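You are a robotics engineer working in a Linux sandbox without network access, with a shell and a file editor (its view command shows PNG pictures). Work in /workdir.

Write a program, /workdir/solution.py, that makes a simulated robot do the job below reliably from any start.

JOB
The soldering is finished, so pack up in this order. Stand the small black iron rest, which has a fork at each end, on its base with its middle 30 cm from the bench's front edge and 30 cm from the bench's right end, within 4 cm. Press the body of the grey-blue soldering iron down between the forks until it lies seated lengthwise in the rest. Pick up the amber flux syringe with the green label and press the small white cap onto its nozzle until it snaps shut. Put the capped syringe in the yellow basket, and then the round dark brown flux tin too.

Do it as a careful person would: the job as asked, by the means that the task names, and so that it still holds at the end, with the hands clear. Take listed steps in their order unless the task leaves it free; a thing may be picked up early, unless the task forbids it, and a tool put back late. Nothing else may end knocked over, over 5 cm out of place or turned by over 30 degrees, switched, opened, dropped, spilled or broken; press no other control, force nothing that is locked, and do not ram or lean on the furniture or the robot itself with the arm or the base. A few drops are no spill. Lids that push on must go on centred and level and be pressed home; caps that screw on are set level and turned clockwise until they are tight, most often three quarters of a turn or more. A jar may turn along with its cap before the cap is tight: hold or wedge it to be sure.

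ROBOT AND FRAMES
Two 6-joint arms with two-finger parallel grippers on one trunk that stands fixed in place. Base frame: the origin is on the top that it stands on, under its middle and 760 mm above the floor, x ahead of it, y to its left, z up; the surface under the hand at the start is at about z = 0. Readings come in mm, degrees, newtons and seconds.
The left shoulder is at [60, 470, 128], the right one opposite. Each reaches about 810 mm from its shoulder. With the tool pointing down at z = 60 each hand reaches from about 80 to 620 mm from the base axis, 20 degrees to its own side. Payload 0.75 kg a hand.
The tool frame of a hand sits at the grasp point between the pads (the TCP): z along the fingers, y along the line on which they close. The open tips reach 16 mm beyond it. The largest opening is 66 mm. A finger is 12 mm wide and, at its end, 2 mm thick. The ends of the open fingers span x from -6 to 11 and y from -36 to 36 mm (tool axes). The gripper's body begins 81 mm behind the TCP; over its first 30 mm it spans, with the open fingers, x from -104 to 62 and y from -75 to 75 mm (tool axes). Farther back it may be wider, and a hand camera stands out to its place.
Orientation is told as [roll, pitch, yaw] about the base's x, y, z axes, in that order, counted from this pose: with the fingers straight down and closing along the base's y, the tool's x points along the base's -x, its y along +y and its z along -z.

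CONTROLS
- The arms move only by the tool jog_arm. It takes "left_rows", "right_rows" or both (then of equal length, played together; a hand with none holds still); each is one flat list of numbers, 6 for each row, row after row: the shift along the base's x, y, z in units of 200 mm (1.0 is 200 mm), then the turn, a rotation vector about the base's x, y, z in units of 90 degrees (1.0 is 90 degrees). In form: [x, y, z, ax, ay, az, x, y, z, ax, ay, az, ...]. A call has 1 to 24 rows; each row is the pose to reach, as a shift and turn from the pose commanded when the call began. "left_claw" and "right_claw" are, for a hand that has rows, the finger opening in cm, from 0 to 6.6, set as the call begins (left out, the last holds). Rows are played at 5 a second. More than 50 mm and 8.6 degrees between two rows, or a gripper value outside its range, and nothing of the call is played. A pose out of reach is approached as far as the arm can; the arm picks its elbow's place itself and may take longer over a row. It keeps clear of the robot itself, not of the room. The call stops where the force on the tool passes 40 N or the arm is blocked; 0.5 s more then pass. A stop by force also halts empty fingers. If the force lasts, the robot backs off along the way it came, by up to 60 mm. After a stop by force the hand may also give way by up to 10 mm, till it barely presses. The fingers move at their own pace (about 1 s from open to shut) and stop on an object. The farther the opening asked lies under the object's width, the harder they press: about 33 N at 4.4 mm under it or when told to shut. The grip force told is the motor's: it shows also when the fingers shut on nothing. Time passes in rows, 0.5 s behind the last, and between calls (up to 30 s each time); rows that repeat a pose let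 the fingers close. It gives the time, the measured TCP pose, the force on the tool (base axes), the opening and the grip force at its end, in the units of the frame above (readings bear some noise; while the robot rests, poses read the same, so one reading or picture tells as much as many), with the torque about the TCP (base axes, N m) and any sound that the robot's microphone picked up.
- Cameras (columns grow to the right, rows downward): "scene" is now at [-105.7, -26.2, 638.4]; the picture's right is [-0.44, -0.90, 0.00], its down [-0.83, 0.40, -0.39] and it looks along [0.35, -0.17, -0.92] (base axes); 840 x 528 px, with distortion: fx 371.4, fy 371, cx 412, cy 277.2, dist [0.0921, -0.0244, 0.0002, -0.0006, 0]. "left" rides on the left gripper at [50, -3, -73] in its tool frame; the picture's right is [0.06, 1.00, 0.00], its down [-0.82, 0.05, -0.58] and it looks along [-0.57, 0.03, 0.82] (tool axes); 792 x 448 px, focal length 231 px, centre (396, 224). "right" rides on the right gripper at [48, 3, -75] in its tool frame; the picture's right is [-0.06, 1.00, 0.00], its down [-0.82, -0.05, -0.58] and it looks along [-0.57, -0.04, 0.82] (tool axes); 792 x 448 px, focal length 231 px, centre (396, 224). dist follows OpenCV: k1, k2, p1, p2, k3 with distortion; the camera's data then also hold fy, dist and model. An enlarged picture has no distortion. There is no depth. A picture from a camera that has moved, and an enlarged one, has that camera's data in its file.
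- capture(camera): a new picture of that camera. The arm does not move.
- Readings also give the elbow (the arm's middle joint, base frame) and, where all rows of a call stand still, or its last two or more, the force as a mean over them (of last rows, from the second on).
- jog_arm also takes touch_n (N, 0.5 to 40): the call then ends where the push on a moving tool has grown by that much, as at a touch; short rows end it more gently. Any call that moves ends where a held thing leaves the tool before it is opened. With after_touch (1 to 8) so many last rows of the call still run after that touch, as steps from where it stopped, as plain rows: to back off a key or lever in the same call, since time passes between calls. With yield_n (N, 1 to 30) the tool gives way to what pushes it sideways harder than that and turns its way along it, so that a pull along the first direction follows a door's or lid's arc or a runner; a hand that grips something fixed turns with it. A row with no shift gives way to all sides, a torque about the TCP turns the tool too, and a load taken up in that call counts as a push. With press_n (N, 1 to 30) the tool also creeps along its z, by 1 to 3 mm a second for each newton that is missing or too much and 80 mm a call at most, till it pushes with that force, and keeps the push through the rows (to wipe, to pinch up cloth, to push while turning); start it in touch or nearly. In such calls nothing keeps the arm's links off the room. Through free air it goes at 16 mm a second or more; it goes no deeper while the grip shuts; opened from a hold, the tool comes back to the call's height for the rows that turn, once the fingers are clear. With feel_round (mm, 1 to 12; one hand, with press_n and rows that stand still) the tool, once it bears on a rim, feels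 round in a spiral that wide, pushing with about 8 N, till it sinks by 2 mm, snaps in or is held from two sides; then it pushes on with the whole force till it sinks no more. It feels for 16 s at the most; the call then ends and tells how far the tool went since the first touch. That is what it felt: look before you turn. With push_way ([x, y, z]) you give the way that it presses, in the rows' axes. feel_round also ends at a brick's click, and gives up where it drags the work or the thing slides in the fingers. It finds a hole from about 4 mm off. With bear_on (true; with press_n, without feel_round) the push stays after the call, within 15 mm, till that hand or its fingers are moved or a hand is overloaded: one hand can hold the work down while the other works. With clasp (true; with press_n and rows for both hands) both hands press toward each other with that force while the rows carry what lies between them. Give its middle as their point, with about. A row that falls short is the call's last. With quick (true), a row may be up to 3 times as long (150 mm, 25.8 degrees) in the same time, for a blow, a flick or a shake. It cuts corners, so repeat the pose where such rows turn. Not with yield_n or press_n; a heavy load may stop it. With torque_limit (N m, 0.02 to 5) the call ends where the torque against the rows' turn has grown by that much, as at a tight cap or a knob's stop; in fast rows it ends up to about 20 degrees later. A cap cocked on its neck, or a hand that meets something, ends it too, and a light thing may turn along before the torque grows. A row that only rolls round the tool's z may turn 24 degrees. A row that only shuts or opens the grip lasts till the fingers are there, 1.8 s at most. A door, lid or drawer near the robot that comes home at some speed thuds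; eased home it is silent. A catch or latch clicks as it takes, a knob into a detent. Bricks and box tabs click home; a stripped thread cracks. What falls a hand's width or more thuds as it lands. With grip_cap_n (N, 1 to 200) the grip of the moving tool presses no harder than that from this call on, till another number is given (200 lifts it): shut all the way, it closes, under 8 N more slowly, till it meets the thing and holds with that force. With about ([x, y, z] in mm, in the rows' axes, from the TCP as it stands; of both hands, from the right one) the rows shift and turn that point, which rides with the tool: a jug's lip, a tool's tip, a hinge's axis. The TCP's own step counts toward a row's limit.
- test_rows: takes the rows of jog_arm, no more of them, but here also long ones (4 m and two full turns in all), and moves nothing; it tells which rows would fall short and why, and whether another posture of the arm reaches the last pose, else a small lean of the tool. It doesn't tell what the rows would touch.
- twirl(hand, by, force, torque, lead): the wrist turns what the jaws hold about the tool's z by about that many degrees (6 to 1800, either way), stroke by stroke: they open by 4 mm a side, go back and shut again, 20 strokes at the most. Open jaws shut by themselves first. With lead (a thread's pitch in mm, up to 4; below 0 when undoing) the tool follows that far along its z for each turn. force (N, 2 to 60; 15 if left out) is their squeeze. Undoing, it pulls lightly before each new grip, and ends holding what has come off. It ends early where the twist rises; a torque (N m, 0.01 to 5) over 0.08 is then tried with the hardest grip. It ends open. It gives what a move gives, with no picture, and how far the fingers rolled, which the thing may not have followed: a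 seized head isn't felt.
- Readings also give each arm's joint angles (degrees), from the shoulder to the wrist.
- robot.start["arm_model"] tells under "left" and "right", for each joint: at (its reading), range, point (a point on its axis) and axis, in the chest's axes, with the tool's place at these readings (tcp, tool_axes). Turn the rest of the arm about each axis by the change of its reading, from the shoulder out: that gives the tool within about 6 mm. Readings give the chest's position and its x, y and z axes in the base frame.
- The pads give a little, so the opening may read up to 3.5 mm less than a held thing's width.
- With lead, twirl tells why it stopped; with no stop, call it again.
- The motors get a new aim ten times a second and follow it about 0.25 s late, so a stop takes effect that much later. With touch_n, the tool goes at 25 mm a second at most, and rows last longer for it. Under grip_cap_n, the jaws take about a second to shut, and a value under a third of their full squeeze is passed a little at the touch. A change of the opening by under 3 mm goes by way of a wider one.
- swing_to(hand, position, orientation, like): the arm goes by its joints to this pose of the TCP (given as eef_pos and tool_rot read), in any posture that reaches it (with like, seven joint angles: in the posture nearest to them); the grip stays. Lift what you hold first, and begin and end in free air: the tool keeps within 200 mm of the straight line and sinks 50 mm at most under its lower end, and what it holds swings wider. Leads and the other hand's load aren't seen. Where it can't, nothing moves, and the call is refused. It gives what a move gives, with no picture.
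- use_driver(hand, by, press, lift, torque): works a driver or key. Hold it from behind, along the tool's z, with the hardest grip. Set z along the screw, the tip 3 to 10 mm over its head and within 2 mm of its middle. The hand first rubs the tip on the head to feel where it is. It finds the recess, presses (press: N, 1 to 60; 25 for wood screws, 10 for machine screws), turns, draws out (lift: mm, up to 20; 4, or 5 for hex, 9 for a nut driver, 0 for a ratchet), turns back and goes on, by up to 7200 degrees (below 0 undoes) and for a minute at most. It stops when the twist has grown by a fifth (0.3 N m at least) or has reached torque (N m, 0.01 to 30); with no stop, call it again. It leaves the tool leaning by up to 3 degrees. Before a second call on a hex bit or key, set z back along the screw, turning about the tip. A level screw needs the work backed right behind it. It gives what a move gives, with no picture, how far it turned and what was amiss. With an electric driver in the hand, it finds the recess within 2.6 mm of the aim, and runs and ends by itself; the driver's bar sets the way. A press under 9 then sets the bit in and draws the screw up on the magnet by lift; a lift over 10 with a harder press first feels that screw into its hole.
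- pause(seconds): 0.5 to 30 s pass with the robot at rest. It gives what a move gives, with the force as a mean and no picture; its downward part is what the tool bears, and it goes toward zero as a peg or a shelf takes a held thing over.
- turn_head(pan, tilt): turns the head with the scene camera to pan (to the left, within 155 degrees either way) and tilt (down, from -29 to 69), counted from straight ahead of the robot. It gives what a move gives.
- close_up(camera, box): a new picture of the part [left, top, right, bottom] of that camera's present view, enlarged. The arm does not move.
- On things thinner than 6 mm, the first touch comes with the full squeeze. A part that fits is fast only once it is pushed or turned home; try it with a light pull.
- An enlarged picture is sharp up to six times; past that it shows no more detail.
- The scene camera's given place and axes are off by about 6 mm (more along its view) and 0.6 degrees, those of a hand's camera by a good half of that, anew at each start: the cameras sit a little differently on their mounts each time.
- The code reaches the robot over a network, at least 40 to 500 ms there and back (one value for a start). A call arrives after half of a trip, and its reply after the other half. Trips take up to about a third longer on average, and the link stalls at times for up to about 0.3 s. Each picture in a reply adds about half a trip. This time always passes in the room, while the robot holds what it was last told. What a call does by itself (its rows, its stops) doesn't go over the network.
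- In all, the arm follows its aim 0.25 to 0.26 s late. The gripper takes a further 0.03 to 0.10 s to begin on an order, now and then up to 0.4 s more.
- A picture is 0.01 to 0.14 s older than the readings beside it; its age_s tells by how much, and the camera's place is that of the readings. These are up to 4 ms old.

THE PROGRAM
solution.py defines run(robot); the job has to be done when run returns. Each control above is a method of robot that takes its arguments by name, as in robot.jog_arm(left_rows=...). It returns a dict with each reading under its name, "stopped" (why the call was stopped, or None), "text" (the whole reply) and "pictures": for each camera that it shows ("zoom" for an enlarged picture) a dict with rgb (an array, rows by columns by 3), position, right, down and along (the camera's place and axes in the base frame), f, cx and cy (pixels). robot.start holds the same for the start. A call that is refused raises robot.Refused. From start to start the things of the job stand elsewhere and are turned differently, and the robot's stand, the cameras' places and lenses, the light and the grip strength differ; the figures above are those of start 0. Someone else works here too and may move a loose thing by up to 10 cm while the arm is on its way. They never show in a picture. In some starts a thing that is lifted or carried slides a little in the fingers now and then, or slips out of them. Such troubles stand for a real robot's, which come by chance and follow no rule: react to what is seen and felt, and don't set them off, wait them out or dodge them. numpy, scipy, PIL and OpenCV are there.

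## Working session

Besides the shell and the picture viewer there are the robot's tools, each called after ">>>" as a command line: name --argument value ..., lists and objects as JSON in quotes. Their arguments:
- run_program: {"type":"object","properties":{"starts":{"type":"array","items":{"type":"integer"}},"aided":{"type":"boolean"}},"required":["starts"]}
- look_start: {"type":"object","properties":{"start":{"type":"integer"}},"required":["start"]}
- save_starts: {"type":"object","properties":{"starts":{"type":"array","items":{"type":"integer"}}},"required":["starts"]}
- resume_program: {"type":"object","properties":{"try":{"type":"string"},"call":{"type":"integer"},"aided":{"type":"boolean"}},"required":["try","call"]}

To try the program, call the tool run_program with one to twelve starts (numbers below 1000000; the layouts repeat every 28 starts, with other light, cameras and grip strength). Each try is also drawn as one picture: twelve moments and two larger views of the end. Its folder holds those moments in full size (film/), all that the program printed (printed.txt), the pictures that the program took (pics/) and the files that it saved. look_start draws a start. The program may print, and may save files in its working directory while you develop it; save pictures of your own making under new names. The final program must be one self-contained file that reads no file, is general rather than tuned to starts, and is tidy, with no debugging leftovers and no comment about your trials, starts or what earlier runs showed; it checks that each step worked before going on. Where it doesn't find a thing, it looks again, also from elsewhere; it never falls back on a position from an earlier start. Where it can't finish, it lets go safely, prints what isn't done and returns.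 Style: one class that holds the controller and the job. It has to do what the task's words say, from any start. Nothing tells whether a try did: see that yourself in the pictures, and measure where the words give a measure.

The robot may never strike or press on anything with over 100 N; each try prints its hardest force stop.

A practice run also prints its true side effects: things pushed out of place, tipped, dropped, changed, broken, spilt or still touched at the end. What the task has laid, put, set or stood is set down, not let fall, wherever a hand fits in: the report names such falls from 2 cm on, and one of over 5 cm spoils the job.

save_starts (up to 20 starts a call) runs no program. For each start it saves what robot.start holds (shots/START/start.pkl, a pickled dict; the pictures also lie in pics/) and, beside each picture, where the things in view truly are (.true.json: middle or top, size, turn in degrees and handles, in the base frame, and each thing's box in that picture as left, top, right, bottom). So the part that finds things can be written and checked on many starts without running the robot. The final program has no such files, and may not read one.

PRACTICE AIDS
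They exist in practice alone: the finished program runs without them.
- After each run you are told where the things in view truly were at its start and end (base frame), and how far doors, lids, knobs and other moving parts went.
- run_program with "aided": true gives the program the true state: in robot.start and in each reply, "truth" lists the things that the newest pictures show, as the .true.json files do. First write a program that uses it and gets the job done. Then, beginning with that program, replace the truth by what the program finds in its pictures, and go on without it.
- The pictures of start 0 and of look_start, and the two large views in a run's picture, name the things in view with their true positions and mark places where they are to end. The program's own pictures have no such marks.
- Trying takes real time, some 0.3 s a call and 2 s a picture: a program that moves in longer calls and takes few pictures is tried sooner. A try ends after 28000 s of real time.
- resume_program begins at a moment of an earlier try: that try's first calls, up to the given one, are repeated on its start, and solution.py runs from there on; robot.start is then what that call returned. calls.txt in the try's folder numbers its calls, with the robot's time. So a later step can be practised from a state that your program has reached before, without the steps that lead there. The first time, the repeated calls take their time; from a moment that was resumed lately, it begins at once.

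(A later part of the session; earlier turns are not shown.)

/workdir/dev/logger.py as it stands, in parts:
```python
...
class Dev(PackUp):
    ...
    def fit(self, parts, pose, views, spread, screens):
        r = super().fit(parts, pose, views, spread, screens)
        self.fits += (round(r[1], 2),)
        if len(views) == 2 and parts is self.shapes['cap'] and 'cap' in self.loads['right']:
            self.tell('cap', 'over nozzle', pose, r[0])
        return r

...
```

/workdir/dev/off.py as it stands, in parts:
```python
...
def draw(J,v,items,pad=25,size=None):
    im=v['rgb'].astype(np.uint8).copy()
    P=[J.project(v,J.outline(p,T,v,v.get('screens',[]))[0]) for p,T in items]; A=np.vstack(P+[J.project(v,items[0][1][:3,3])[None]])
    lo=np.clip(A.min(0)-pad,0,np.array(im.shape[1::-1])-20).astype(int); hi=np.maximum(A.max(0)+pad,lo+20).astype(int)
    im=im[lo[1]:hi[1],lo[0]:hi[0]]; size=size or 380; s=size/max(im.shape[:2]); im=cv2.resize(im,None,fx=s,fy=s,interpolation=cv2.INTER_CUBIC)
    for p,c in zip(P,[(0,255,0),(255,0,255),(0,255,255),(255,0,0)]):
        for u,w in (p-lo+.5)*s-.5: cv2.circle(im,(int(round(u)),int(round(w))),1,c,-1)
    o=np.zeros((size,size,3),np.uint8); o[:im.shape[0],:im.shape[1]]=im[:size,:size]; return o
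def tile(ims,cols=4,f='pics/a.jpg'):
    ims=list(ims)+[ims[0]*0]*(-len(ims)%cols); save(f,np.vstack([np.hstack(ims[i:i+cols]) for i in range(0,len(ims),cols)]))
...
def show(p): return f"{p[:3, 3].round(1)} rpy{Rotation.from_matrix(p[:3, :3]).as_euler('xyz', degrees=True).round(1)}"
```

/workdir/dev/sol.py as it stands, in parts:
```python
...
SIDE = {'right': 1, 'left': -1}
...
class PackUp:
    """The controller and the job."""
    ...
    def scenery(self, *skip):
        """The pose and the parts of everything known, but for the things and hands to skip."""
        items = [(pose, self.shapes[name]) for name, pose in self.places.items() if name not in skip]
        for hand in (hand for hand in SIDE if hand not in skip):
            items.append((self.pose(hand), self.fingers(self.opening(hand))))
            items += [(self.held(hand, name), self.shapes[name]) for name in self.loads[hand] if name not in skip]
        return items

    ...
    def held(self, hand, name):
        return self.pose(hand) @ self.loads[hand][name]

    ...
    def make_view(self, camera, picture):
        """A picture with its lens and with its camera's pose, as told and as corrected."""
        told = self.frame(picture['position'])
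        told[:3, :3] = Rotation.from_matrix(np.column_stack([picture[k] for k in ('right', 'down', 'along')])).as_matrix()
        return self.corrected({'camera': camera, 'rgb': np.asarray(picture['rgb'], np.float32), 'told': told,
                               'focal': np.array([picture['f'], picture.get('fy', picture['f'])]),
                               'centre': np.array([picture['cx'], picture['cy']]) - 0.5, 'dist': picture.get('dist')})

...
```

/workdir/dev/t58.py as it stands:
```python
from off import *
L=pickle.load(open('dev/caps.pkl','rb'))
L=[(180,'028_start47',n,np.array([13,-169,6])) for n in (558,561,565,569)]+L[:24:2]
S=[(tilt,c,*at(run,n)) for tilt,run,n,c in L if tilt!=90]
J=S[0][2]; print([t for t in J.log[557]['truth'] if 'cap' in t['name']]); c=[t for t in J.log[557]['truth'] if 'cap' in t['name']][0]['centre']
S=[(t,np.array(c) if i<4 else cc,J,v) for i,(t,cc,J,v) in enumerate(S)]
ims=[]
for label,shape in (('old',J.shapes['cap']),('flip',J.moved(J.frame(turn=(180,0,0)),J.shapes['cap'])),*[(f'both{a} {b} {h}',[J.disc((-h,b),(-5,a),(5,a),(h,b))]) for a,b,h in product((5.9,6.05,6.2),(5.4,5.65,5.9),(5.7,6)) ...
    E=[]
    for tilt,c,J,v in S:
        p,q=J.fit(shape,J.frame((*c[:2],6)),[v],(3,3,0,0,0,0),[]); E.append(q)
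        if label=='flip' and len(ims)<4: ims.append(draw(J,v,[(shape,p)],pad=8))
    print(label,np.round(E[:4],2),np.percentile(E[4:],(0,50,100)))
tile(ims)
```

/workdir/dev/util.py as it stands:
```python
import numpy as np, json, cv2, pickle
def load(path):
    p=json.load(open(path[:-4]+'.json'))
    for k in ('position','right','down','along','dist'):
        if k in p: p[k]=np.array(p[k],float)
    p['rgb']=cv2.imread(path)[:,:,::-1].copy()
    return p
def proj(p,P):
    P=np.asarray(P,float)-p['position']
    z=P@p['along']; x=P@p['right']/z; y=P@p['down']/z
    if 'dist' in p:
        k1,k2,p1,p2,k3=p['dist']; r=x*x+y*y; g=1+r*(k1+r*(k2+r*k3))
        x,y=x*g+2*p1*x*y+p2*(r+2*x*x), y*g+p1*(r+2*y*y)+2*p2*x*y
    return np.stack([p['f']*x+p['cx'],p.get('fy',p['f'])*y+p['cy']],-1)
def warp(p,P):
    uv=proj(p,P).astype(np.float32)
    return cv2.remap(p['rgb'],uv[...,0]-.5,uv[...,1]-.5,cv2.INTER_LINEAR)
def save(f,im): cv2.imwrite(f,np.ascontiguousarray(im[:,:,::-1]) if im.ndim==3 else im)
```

```bash
cd /workdir && sed -i 's/^J=S\[0\]\[2\]; print.*/J=S[0][2]; c=[t for l in J.log[553:562] for t in l["truth"] or [] if t["name"]=="syringe cap"]; print(c); c=c[-1]["centre"] if c else (13,-169,6)/' dev/t58.py && python dev/t58.py && cp pics/a.jpg pics/b.jpg; cat > dev/t61.py <<'E'
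from off import *
D=pickle.load(open('dev/noz.pkl','rb')); ims=[]
for d in D:
    if (d['run'],d['n']) not in (('028_start47',364),('023_start35',121),('028_start39',340),('028_start47',511)): continue
    J=PackUp(types.SimpleNamespace(start=d['state'])); J.__dict__.update(d['mind'])
    V=[J.make_view(h,load(f)) for h,f in zip(SIDE,d['files'])]
    s=J.held('left','syringe'); j,q=J.fit(J.shapes['syringe'],s,V,(4,4,4,0,2,0),J.scenery('syringe'))
    print(d['T']['flux syringe'],show(s),show(j),q)
    for v in V:
        v['screens']=J.scenery('syringe'); ims.append(draw(J,v,[(J.shapes['syringe'],s),(J.shapes['syringe'],j)],pad=60,size=440))
tile(ims)
E
python dev/t61.py
```

```text
[]
old [0.51 0.48 0.5  0.54] [0.76 0.79 0.88]
flip [0.5  0.5  0.5  0.52] [0.74 0.78 0.86]
both5.9 5.4 5.7 [0.5  0.5  0.47 0.55] [0.68 0.75 0.82]
both5.9 5.4 6 [0.5  0.5  0.46 0.53] [0.7  0.76 0.81]
both5.9 5.65 5.7 [0.51 0.5  0.47 0.54] [0.72 0.76 0.82]
both5.9 5.65 6 [0.51 0.5  0.47 0.54] [0.74 0.78 0.82]
both5.9 5.9 5.7 [0.5  0.49 0.46 0.52] [0.73 0.78 0.81]
both5.9 5.9 6 [0.5  0.46 0.49 0.5 ] [0.7  0.74 0.78]
both6.05 5.4 5.7 [0.5  0.51 0.48 0.59] [0.74 0.82 0.87]
both6.05 5.4 6 [0.51 0.5  0.48 0.57] [0.75 0.82 0.87]
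both6.05 5.65 5.7 [0.5  0.51 0.48 0.58] [0.76 0.82 0.88]
both6.05 5.65 6 [0.51 0.49 0.48 0.59] [0.77 0.83 0.89]
both6.05 5.9 5.7 [0.51 0.5  0.47 0.56] [0.76 0.81 0.88]
both6.05 5.9 6 [0.51 0.5  0.45 0.53] [0.72 0.78 0.85]
both6.2 5.4 5.7 [0.51 0.5  0.46 0.57] [0.8  0.87 0.93]
both6.2 5.4 6 [0.52 0.49 0.47 0.58] [0.81 0.87 0.93]
both6.2 5.65 5.7 [0.5  0.48 0.46 0.57] [0.8  0.87 0.93]
both6.2 5.65 6 [0.52 0.5  0.47 0.58] [0.82 0.87 0.93]
both6.2 5.9 5.7 [0.51 0.5  0.46 0.57] [0.8  0.86 0.92]
both6.2 5.9 6 [0.5  0.5  0.48 0.53] [0.76 0.82 0.87]
{'name': 'flux syringe', 'centre': [95.0, -141.0, 45.0], 'size': [18.0, 24.0, 86.0], 'yaw': -149.0, 'tilt': 3, 'foot_top_z': [1.0, 88.0]} [  91.1 -144.6   38.7] rpy[-108.5  -89.8  -41.3] [  96.  -141.9   45.1] rpy[-176.4  -87.    26.5] 0.6620452404022217
{'name': 'flux syringe', 'centre': [18.0, -194.0, 48.0], 'size': [18.0, 24.0, 86.0], 'yaw': -130.0, 'tilt': 4, 'foot_top_z': [5.0, 92.0]} [  15.  -197.3   43.7] rpy[127.4 -89.2  97.5] [  18.2 -194.3   48. ] rpy[167.4 -86.9  57.5] 0.7176048159599304
{'name': 'flux syringe', 'centre': [67.0, -168.0, 44.0], 'size': [18.0, 24.0, 86.0], 'yaw': -148.0, 'tilt': 3, 'foot_top_z': [1.0, 88.0]} [  64.1 -168.7   39. ] rpy[  -6.7  -89.7 -143.5] [  68.1 -166.3   44.1] rpy[-179.1  -87.4   28.9] 0.7234041690826416
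{'name': 'flux syringe', 'centre': [93.0, -142.0, 45.0], 'size': [18.0, 24.0, 86.0], 'yaw': -150.0, 'tilt': 3, 'foot_top_z': [2.0, 89.0]} [  89.1 -143.8   39.7] rpy[-92.  -89.5 -58. ] [  93.6 -140.5   44.6] rpy[-172.4  -86.5   22.4] 0.6940374970436096
```

View /workdir/pics/a.jpg

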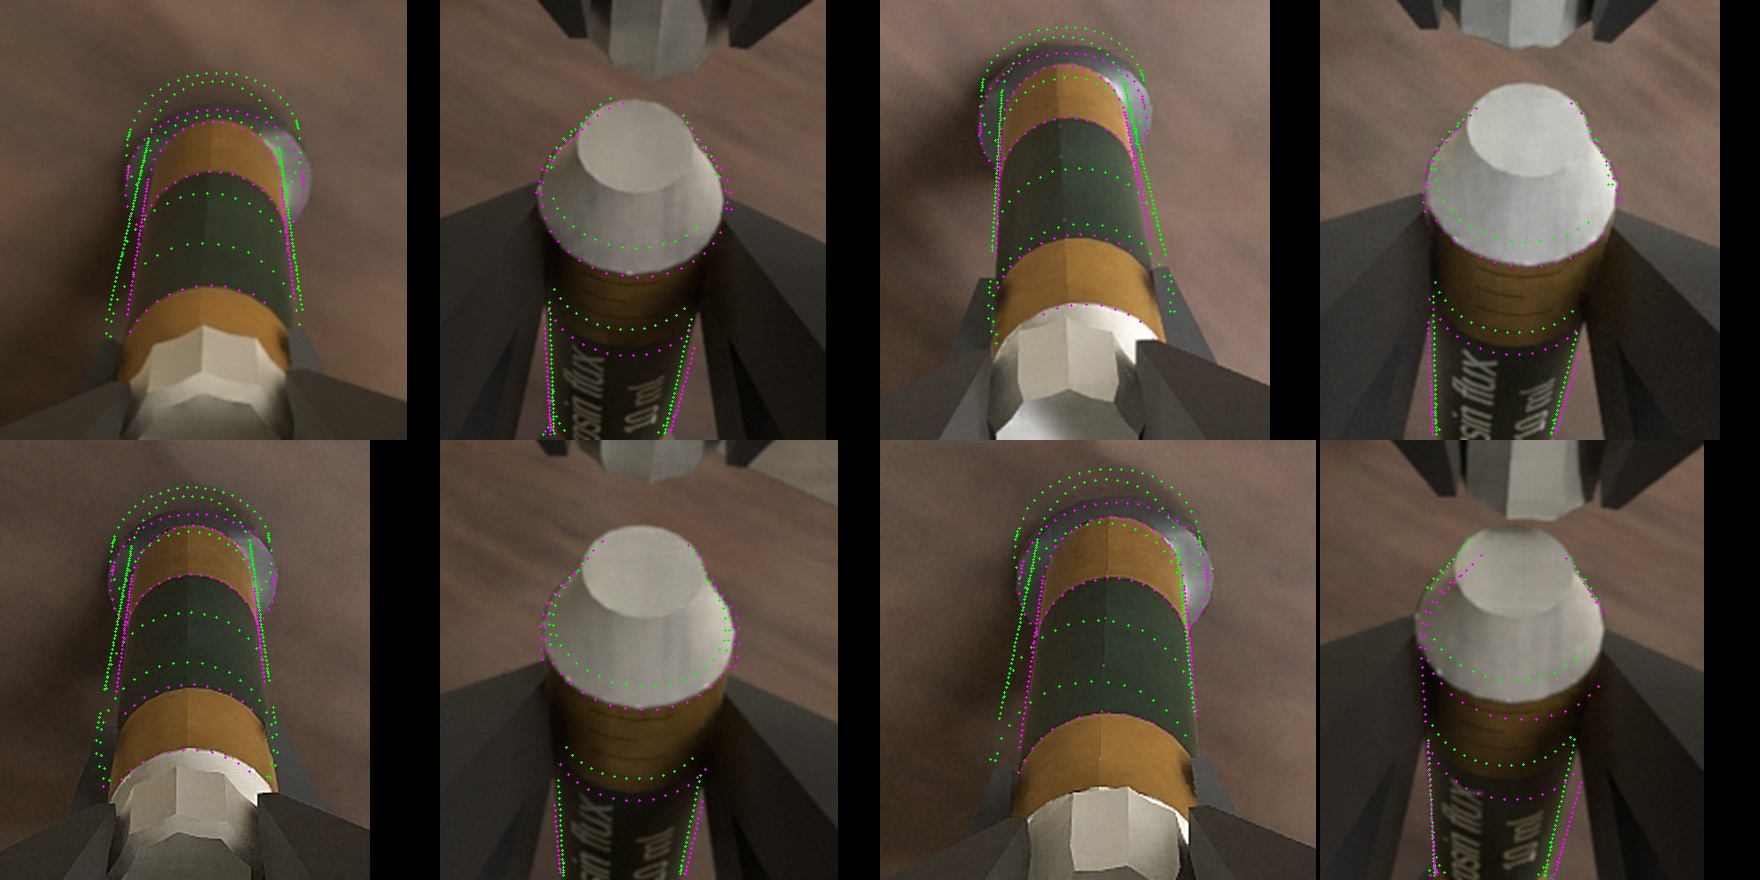

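```bash
cd /workdir && wc -l src/*.py && cat src/p0*.py src/p1*.py
```

```text
  122 src/p0.py
  219 src/p1.py
  280 src/p2.py
  179 src/p3.py
  233 src/p4.py
  192 src/p5.py
  333 src/p6.py
    4 src/p7.py
 1562 total
"""Pack up the soldering bench: rest, iron, capped syringe and flux tin.

The head camera is calibrated on the wood grain of the bench, which also gives a map of that grain.
Each hand camera is calibrated on its own fingers and finds its place on the map, which corrects the
motor readings. Things are found by colour and measured by fitting their outlines. Units are mm and
degrees; a pose is a 4 x 4 matrix in the base frame; a hand's pose is that of the point between its
fingertips.
"""
import re
from functools import lru_cache
from itertools import product

import cv2
import numpy as np
from numpy.linalg import inv, norm
from scipy.ndimage import grey_dilation
from scipy.optimize import least_squares
from scipy.spatial import ConvexHull
from scipy.spatial.transform import Rotation

SIDE = {'right': 1, 'left': -1}
SHOULDER = {hand: np.array([60.0, -470.0 * side, 128.2]) for hand, side in SIDE.items()}
UPPER_ARM = np.array([60.0, 0.0, 300.0])
FOREARM = 300.0
WRIST_TO_TCP = 200.0
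TCP_TO_TIPS = np.array([3.3, 0.0, 17.0])
JOINT_LOW = np.array([-170, -100, 22, -170, 15, -170])
JOINT_HIGH = np.array([170, 67, 174, 170, 122, 170])
JOINT_MARGIN = np.array([12, 12, 36, 12, 12, 12])
# How far an arm's model may be off: six joint angles, three shifts of its base and two tilts.
ARM_DOUBT = np.array([1.5, 0.7, 0.7, 4, 1.5, 3, 5, 5, 3, 0.4, 0.4])
STIFFNESS = np.array([1.0, 3.8, 5.5, 1.4, 1.2, 0.2])  # N m for each degree that a command leads its joint
ROW_UNITS = np.array([200, 200, 200, 90, 90, 90])

MAP_CORNER = np.array([-260, -720])
MAP_SIZE = (780, 1140)
SURVEY_VIEWS = ((80, 69), (35, 42), (-40, 42), (-80, 69), (0, 69))
SEARCH_VIEWS = ((0, 69), (-70, 69), (70, 69))

RIM_HEIGHT = 94
PILE_HEIGHT = RIM_HEIGHT + 20  # allowed for broad things that lie across the basket's rim; slim ones get half
ROUND = ('cap', 'tin')

# Tones relative to the bench's wood: the usual value and the tolerance.
COLOURS = {
    'wood': ((-0.1, 0.06, 0.0), (0.6, 0.18, 0.035)),
    'black': ((-0.15, -0.25, 0.03), (0.45, 0.13, 0.035)),
    'blue': ((-0.1, -0.55, 0.02), (1.3, 0.17, 0.05)),
    'amber': ((0.25, 0.48, 0.18), (0.6, 0.27, 0.09)),
    'green': ((0.0, -0.35, 0.18), (0.8, 0.2, 0.09)),
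    'white': ((0.95, -0.26, 0.03), (0.45, 0.15, 0.05)),
    'brown': ((-0.15, -0.04, 0.052), (0.7, 0.14, 0.03)),
    'yellow': ((0.2, 1.6, 0.9), (1.2, 1.6, 0.75)),
}
# How a thing looks from above: the heights of its origin and of its top, the radius of its corners, the
# least score of a match, and its patches of colour, each as (colour, least x, greatest x, half width).
LOOKS = {
    'basket': (0, RIM_HEIGHT, 38, 0.25, [('yellow', -119, 119, 66)]),
    'syringe': (9, 10, 0, 0.4, [('amber', -36, -15, 9), ('green', -15, 21, 9), ('amber', 21, 36, 9), ('white', 36, 43, 6)]),
    'rest': (0, 8, 5, 0.35, [('black', -56, 56, 23)]),
    'iron': (8.5, 11, 4, 0.5, [('blue', -58, 58, 11)]),
    'tin': (5, 7, 27, 0.33, [('brown', -27, 27, 27)]),
    'cap': (6, 7, 7, 0.5, [('white', -7, 7, 7)]),
}
# The share of a thing's outline that has to lie on edges for the thing to count as seen, from afar and from close by.
FAR_FIT = {'basket': 0.35, 'syringe': 0.4, 'rest': 0.45, 'iron': 0.42, 'tin': 0.5, 'cap': 0.6}
NEAR_FIT = {'basket': 0.35, 'syringe': 0.42, 'rest': 0.5, 'iron': 0.5, 'tin': 0.45, 'cap': 0.56}

# Where the fingertips take a thing off the bench, in its own frame: the choices of x, the z, and the choices of yaw.
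GRIPS = {
    'rest': ((34, -46), 6.5, (90, 270)),
    'iron': ((9,), -5.5, (0, 180)),
    'syringe': ((0,), -5.5, (0, 180)),
    'cap': ((0,), -3.5, range(0, 360, 15)),
    'tin': ((0,), -3.8, range(0, 360, 15)),
}
SPARE_SHIFTS = {'iron': (-15, 20, -28, 40), 'syringe': (-15, 15, -28, 28)}
WIDTH = {'rest': 8, 'iron': 20, 'syringe': 18, 'cap': 13, 'tin': 53}
OPENING = {'rest': 28, 'iron': 33, 'syringe': 36, 'cap': 33, 'tin': 66}
TIN_THICKNESS = 10

REST_GOAL = (300, 300, 0)  # from the bench's front right corner
IRON_SEAT = (-21, 0, 26.5)  # in the rest's frame
CAP_SEAT = (49, 0, 0)  # in the syringe's frame

PLAY = 20
RELEASE = 7
HOVER = 45
CARRY = 22
SAFE_GAP = 15
WALL_GAP = 5
PILE_GAP = 10
TURNS = sorted(range(-165, 181, 15), key=abs)
ROUNDS = 16


class PackUp:
    """The controller and the job."""

    def __init__(self, robot):
        self.robot = robot
        self.state = dict(robot.start)
        self.random = np.random.default_rng(0)
        self.shapes = self.make_shapes()
        self.fence = self.skin(self.shapes['fence'])
        self.mount = {camera: np.eye(4) for camera in ('scene', *SIDE)}
        self.arm_error = {hand: np.zeros_like(ARM_DOUBT) for hand in SIDE}
        self.arm_covariance = {hand: np.diag(ARM_DOUBT ** 2) for hand in SIDE}
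        self.lead = {hand: np.zeros(6) for hand in SIDE}
        self.retreat = {}
        self.barred = []
        self.loads = {hand: {} for hand in SIDE}
        self.gripped = {}
        self.dropped = set()
        self.rolls = dict.fromkeys(LOOKS, 0)
        self.sightings = {}
        self.places = {'robot': np.eye(4)}
        self.cells = np.dstack([*(np.indices(MAP_SIZE) + MAP_CORNER[:, None, None]), np.zeros(MAP_SIZE)])
        self.grain = self.wood = self.bare = self.corner = self.pile = self.yellow = self.cap_sound = None
        self.capped = self.cap_fell = False
        self.stowed = {}

    # ------------------------------------------------------------------ geometry

    @staticmethod
    def frame(shift=(0, 0, 0), turn=(0, 0, 0)):
        """The pose with this position and rotation vector."""
        pose = np.eye(4)
        pose[:3, :3] = cv2.Rodrigues(np.radians(np.asarray(turn, float)))[0]
        pose[:3, 3] = shift
        return pose

    @staticmethod
    def apply(pose, points):
        return np.asarray(points, float) @ pose[:3, :3].T + pose[:3, 3]

    @staticmethod
    def step_to(start, end):
        """The shift and the rotation vector, in base axes, that lead from one pose to another."""
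        turn = Rotation.from_matrix(end[:3, :3] @ start[:3, :3].T).as_rotvec(degrees=True)
        return np.r_[end[:3, 3] - start[:3, 3], turn]

    @staticmethod
    def heading(pose):
        return np.degrees(np.arctan2(pose[1, 0], pose[0, 0]))

    def stepped(self, pose, step):
        result = self.frame(turn=step[3:]) @ pose
        result[:3, 3] = pose[:3, 3] + step[:3]
        return result

    def raised(self, pose, height):
        return self.frame((0, 0, height)) @ pose

    def backed(self, pose):
        return pose @ self.frame((0, 0, -HOVER))

    def pointing_down(self, point, yaw, pitch=0):
        """A hand pose with its x axis (the camera's side) toward yaw, leaning to that side by pitch."""
        return self.frame(point, (0, 0, yaw)) @ self.frame(turn=(0, pitch, 0)) @ self.frame(turn=(180, 0, 0))

    def standing(self, point, yaw):
        """The pose of the syringe as it stands on its flange, under a point."""
        return self.frame((*point[:2], 43), (0, 0, yaw)) @ self.frame(turn=(0, -90, 0))

    # ------------------------------------------------------------------ shapes, as lists of convex parts

    @staticmethod
    def part(points):
        hull = ConvexHull(points)
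        return {'points': hull.points, 'faces': hull.simplices, 'planes': np.unique(hull.equations.round(5), axis=0)}

    def moved(self, pose, parts):
        return [{'points': self.apply(pose, part['points']), 'faces': part['faces'], 'planes': part['planes'] @ inv(pose)}
                for part in parts]

    def box(self, xs, ys, zs):
        return self.part(list(product(xs, ys, zs)))

    def slab(self, *levels):
        """A part through level rounded rectangles, each as (z, half length, half width, corner radius)."""
        arc = np.radians(np.linspace(0, 90, 7))
        return self.part([(sx * (length - radius + radius * np.cos(a)), sy * (width - radius + radius * np.sin(a)), z)
                          for z, length, width, radius in levels for sx, sy, a in product((1, -1), (1, -1), arc)])

    def disc(self, *levels):
        """A part that is round about z, through (z, radius) levels."""
        return self.slab(*[(z, radius, radius, radius) for z, radius in levels])

    def rod(self, *sections, widen=1.0):
        """A part that is round about x, through (x, radius) sections."""
        return self.part([(x, widen * radius * np.cos(a), radius * np.sin(a))
                          for x, radius in sections for a in np.radians(np.arange(0, 360, 15))])

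    def make_shapes(self):
        forks = [self.box(xs, ys, zs) for xs in ((30, 38), (-50, -42))
                 for ys, zs in (((-12, 12), (4, 18)), ((12, 17), (4, 28)), ((-17, -12), (4, 28)))]
        mast = [self.disc((0, 50), (65, 50)), self.disc((65, 35), (100, 35)),
                *self.moved(self.frame((0, 0, 80), (0, -17.4, 0)), [self.disc((0, 18), (480, 18))])]
        base = [self.disc((0, 102), (20, 102)), self.disc((20, 70), (85, 70)), self.disc((85, 42), (150, 42)),
                self.box((-198, -60), (-50, 50), (0, 70))]
        guarded = [self.disc((0, 115), (90, 115)), self.disc((90, 70), (150, 70)), self.box((-210, 0), (-70, 70), (0, 103))]
        feet = [self.frame((x, y, 0)) for x, y, _ in SHOULDER.values()]
        return {
            'robot': mast + [part for foot in feet for part in self.moved(foot, base)],
            'fence': [self.box((-400, -60), (-1, 1), (195, 260)), *(part for foot in feet for part in self.moved(foot, guarded))],
            'forearm': [self.box((-22, 22), (-38, 38), (0, FOREARM + 20))],
            'wrist': [self.box((-25, 19), (-75, 75), (-130, -92)), self.box((19, 60), (-14, 14), (-128, -88)),
                      self.box((-108, -25), (-24, 24), (-175, -113)), self.box((-45, 35), (-40, 40), (-217, -120))],
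            'rest': [self.slab((0, 56, 22, 5), (4, 56, 22, 5)), *forks],
            'iron': [self.slab((-8.5, 56, 8.2, 3), (-6.7, 57.7, 10, 4), (6.7, 57.7, 10, 4), (8.5, 56, 8.2, 3)),
                     self.rod((57.8, 7), (69, 4)), self.rod((69, 2.6), (105, 2.6), (117.3, 0.3))],
            'syringe': [self.rod((-43, 9), (-37, 9), widen=4 / 3), self.rod((-37, 9), (-15, 9)),
                        self.rod((-15, 9), (21, 9)), self.rod((21, 9), (36, 9)), self.rod((36, 8.6), (43, 5))],
            'cap': [self.disc((-6, 6.1), (5, 6.1), (6, 5.4))],
            'tin': [self.disc((-5, 26), (4, 26)), self.disc((4, 26.2), (5, 26.2))],
            'hollow': [self.slab((4, 91, 31, 24), (86, 110, 56, 30), (PILE_HEIGHT, 111, 57, 30))],
            'long walls': [self.part([(x, side * y, z) for x in (-100, 100) for y, z in ((33, 0), (57, RIM_HEIGHT), (66, RIM_HEIGHT))])
                           for side in (1, -1)],
            'basket': [self.slab((0, 93, 33, 24), (86, 112, 58, 30)),
                       self.slab((86, 119.5, 66, 38), (RIM_HEIGHT, 119.5, 66, 38))],
        }

    def roll_shape(self, name, roll):
        """Roll a thing about the x axis of its frame."""
        self.shapes[name] = self.moved(self.frame(turn=(roll, 0, 0)), self.shapes[name])
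        self.rolls[name] = (self.rolls[name] + roll) % 360

    @lru_cache(maxsize=32)
    def fingers(self, opening):
        """Both fingers, through sections given as (z, least x, greatest x, inner y, outer y)."""
        tip, knee, root = (0, -4.7, 4.7, 0, 0.4), (-45, -19.6, 12.6, 3.7, 23), (-70, -28, 23, 6, 27.3)
        slide = (-90, -24, 18, 7, 27.3)
        return [self.part([(x, side * (opening / 2 + y), z) for z, *span in pair for x in span[:2] for y in span[2:]])
                for pair in ((tip, knee), (knee, root, slide)) for side in (1, -1)]

    def scenery(self, *skip):
        """The pose and the parts of everything known, but for the things and hands to skip."""
        items = [(pose, self.shapes[name]) for name, pose in self.places.items() if name not in skip]
        for hand in (hand for hand in SIDE if hand not in skip):
            items.append((self.pose(hand), self.fingers(self.opening(hand))))
            items += [(self.held(hand, name), self.shapes[name]) for name in self.loads[hand] if name not in skip]
        return items

    def skin(self, parts):
        """Points spread over the parts' surfaces, about 4 mm apart."""
        for part in (part for part in parts if 'skin' not in part):
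            corners = part['points'][part['faces']]
            areas = norm(np.cross(corners[:, 1] - corners[:, 0], corners[:, 2] - corners[:, 0]), axis=1) / 2
            faces = self.random.choice(corners, int(areas.sum() / 16), p=areas / areas.sum())
            weights = self.random.dirichlet((1, 1, 1), len(faces))
            part['skin'] = np.vstack([part['points'], np.einsum('ij,ijk->ik', weights, faces)])
        return np.vstack([part['skin'] for part in parts])

    @staticmethod
    def outside(part, points):
        """How far each point lies outside a part."""
        return (points @ part['planes'][:, :3].T + part['planes'][:, 3]).max(-1)

    def gap(self, pose, parts, points):
        """The least distance between the parts and the points, counted up to 30 mm."""
        points, least = self.apply(inv(pose), points), 30
        for part in parts:
            near = points
            for axis, (low, high) in enumerate(zip(part['points'].min(0) - least, part['points'].max(0) + least)):
                near = near[(near[:, axis] > low) & (near[:, axis] < high)]
            least = self.outside(part, near).min(initial=least)
        return least

    # ------------------------------------------------------------------ kinematics

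    def links(self, hand, joints):
        """Poses of the forearm (at the elbow) and of the hand."""
        side = SIDE[hand]
        upper = self.frame(SHOULDER[hand], (0, 0, side * joints[0])) @ self.frame(turn=(0, joints[1], 0))
        fore = upper @ self.frame(UPPER_ARM, (0, joints[2], 0)) @ self.frame(turn=(0, 0, side * joints[3]))
        wrist = fore @ self.frame((0, 0, FOREARM), (0, joints[4], 0)) @ self.frame(turn=(0, 0, side * joints[5]))
        return fore, wrist @ self.frame(TCP_TO_TIPS + (0, 0, WRIST_TO_TCP))

    def solve(self, hand, pose):
        """Joint angles for a hand pose, with the elbow up; the arm is stretched if it is too far."""
        side = SIDE[hand]
        x, y, z = self.apply(pose, -TCP_TO_TIPS - (0, 0, WRIST_TO_TCP)) - SHOULDER[hand]
        reach, upper = norm((x, y, z)), norm(UPPER_ARM)
        crank = np.arctan2(UPPER_ARM[0], UPPER_ARM[2])
        lift = np.arccos(min(1, (reach ** 2 + upper ** 2 - FOREARM ** 2) / (2 * reach * upper)))
        bend = np.arccos(min(1, (reach ** 2 - upper ** 2 - FOREARM ** 2) / (2 * upper * FOREARM)))
        waist, shoulder, elbow = np.degrees([np.arctan2(y, x), np.arccos(z / reach) - lift - crank, bend + crank])
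        rest = inv(self.frame(turn=(0, 0, waist)) @ self.frame(turn=(0, shoulder + elbow, 0))) @ pose
        roll, pitch, twist = np.degrees([np.arctan2(rest[1, 2], rest[0, 2]), np.arccos(np.clip(rest[2, 2], -1, 1)),
                                         np.arctan2(rest[2, 1], -rest[2, 0])])
        return np.array([side * waist, shoulder, elbow, side * roll, pitch, side * twist])

    def base_error(self, hand, error):
        return self.frame(SHOULDER[hand] + error[6:9], (*error[9:], 0)) @ self.frame(-SHOULDER[hand])

    def motors(self, hand, pose):
        """The joint readings at which a hand truly has a pose."""
        return self.solve(hand, inv(self.base_error(hand, self.arm_error[hand])) @ pose) - self.arm_error[hand][:6]

    def joint_room(self, hand, pose):
        """How much of its usual margin the tightest joint has left at a pose."""
        joints = self.motors(hand, pose)
        return min(((joints - JOINT_LOW) / JOINT_MARGIN).min(), (JOINT_HIGH - joints).min() / JOINT_MARGIN.min())

    def reading(self, hand):
        """The hand's pose as its motors tell it."""
        pose = self.frame(self.state[f'{hand}_eef_pos'])
        pose[:3, :3] = Rotation.from_euler('xyz', self.state[f'{hand}_tool_rot'], degrees=True).as_matrix()
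        return pose @ self.frame(turn=(0, 180, 0)) @ self.frame(TCP_TO_TIPS)

    def joints(self, hand):
        return self.solve(hand, self.reading(hand))

    def correction(self, hand, error):
        """What turns the present readings into true poses, if the arm's model has this error."""
        joints = np.delete(self.state[f'{hand}_joint angles'], 2)
        return self.base_error(hand, error) @ self.links(hand, joints + error[:6])[1] @ inv(self.links(hand, joints)[1])

    def pose(self, hand):
        return self.correction(hand, self.arm_error[hand]) @ self.reading(hand)

    def held(self, hand, name):
        return self.pose(hand) @ self.loads[hand][name]

    def opening(self, hand):
        return self.state[f'{hand}_width']

    def slipped(self, hand):
        """Say if a hand's fingers have shut farther than its load allows."""
        return bool(self.loads[hand]) and self.opening(hand) < self.gripped[hand] - 5.5

    def call(self, control, **arguments):
        """Use a control; keep track of the cap's last sound, and of how far the joints creep toward their commands."""
        commands = {hand: self.joints(hand) + self.lead[hand] for hand in SIDE}
        reply = getattr(self.robot, control)(**arguments)
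        self.state.update(reply)
        self.cap_sound = [self.cap_sound, *re.findall('snap|pop', str(reply.get('heard')))][-1]
        self.lead = {hand: commands[hand] - self.joints(hand) for hand in SIDE}
        return reply
```

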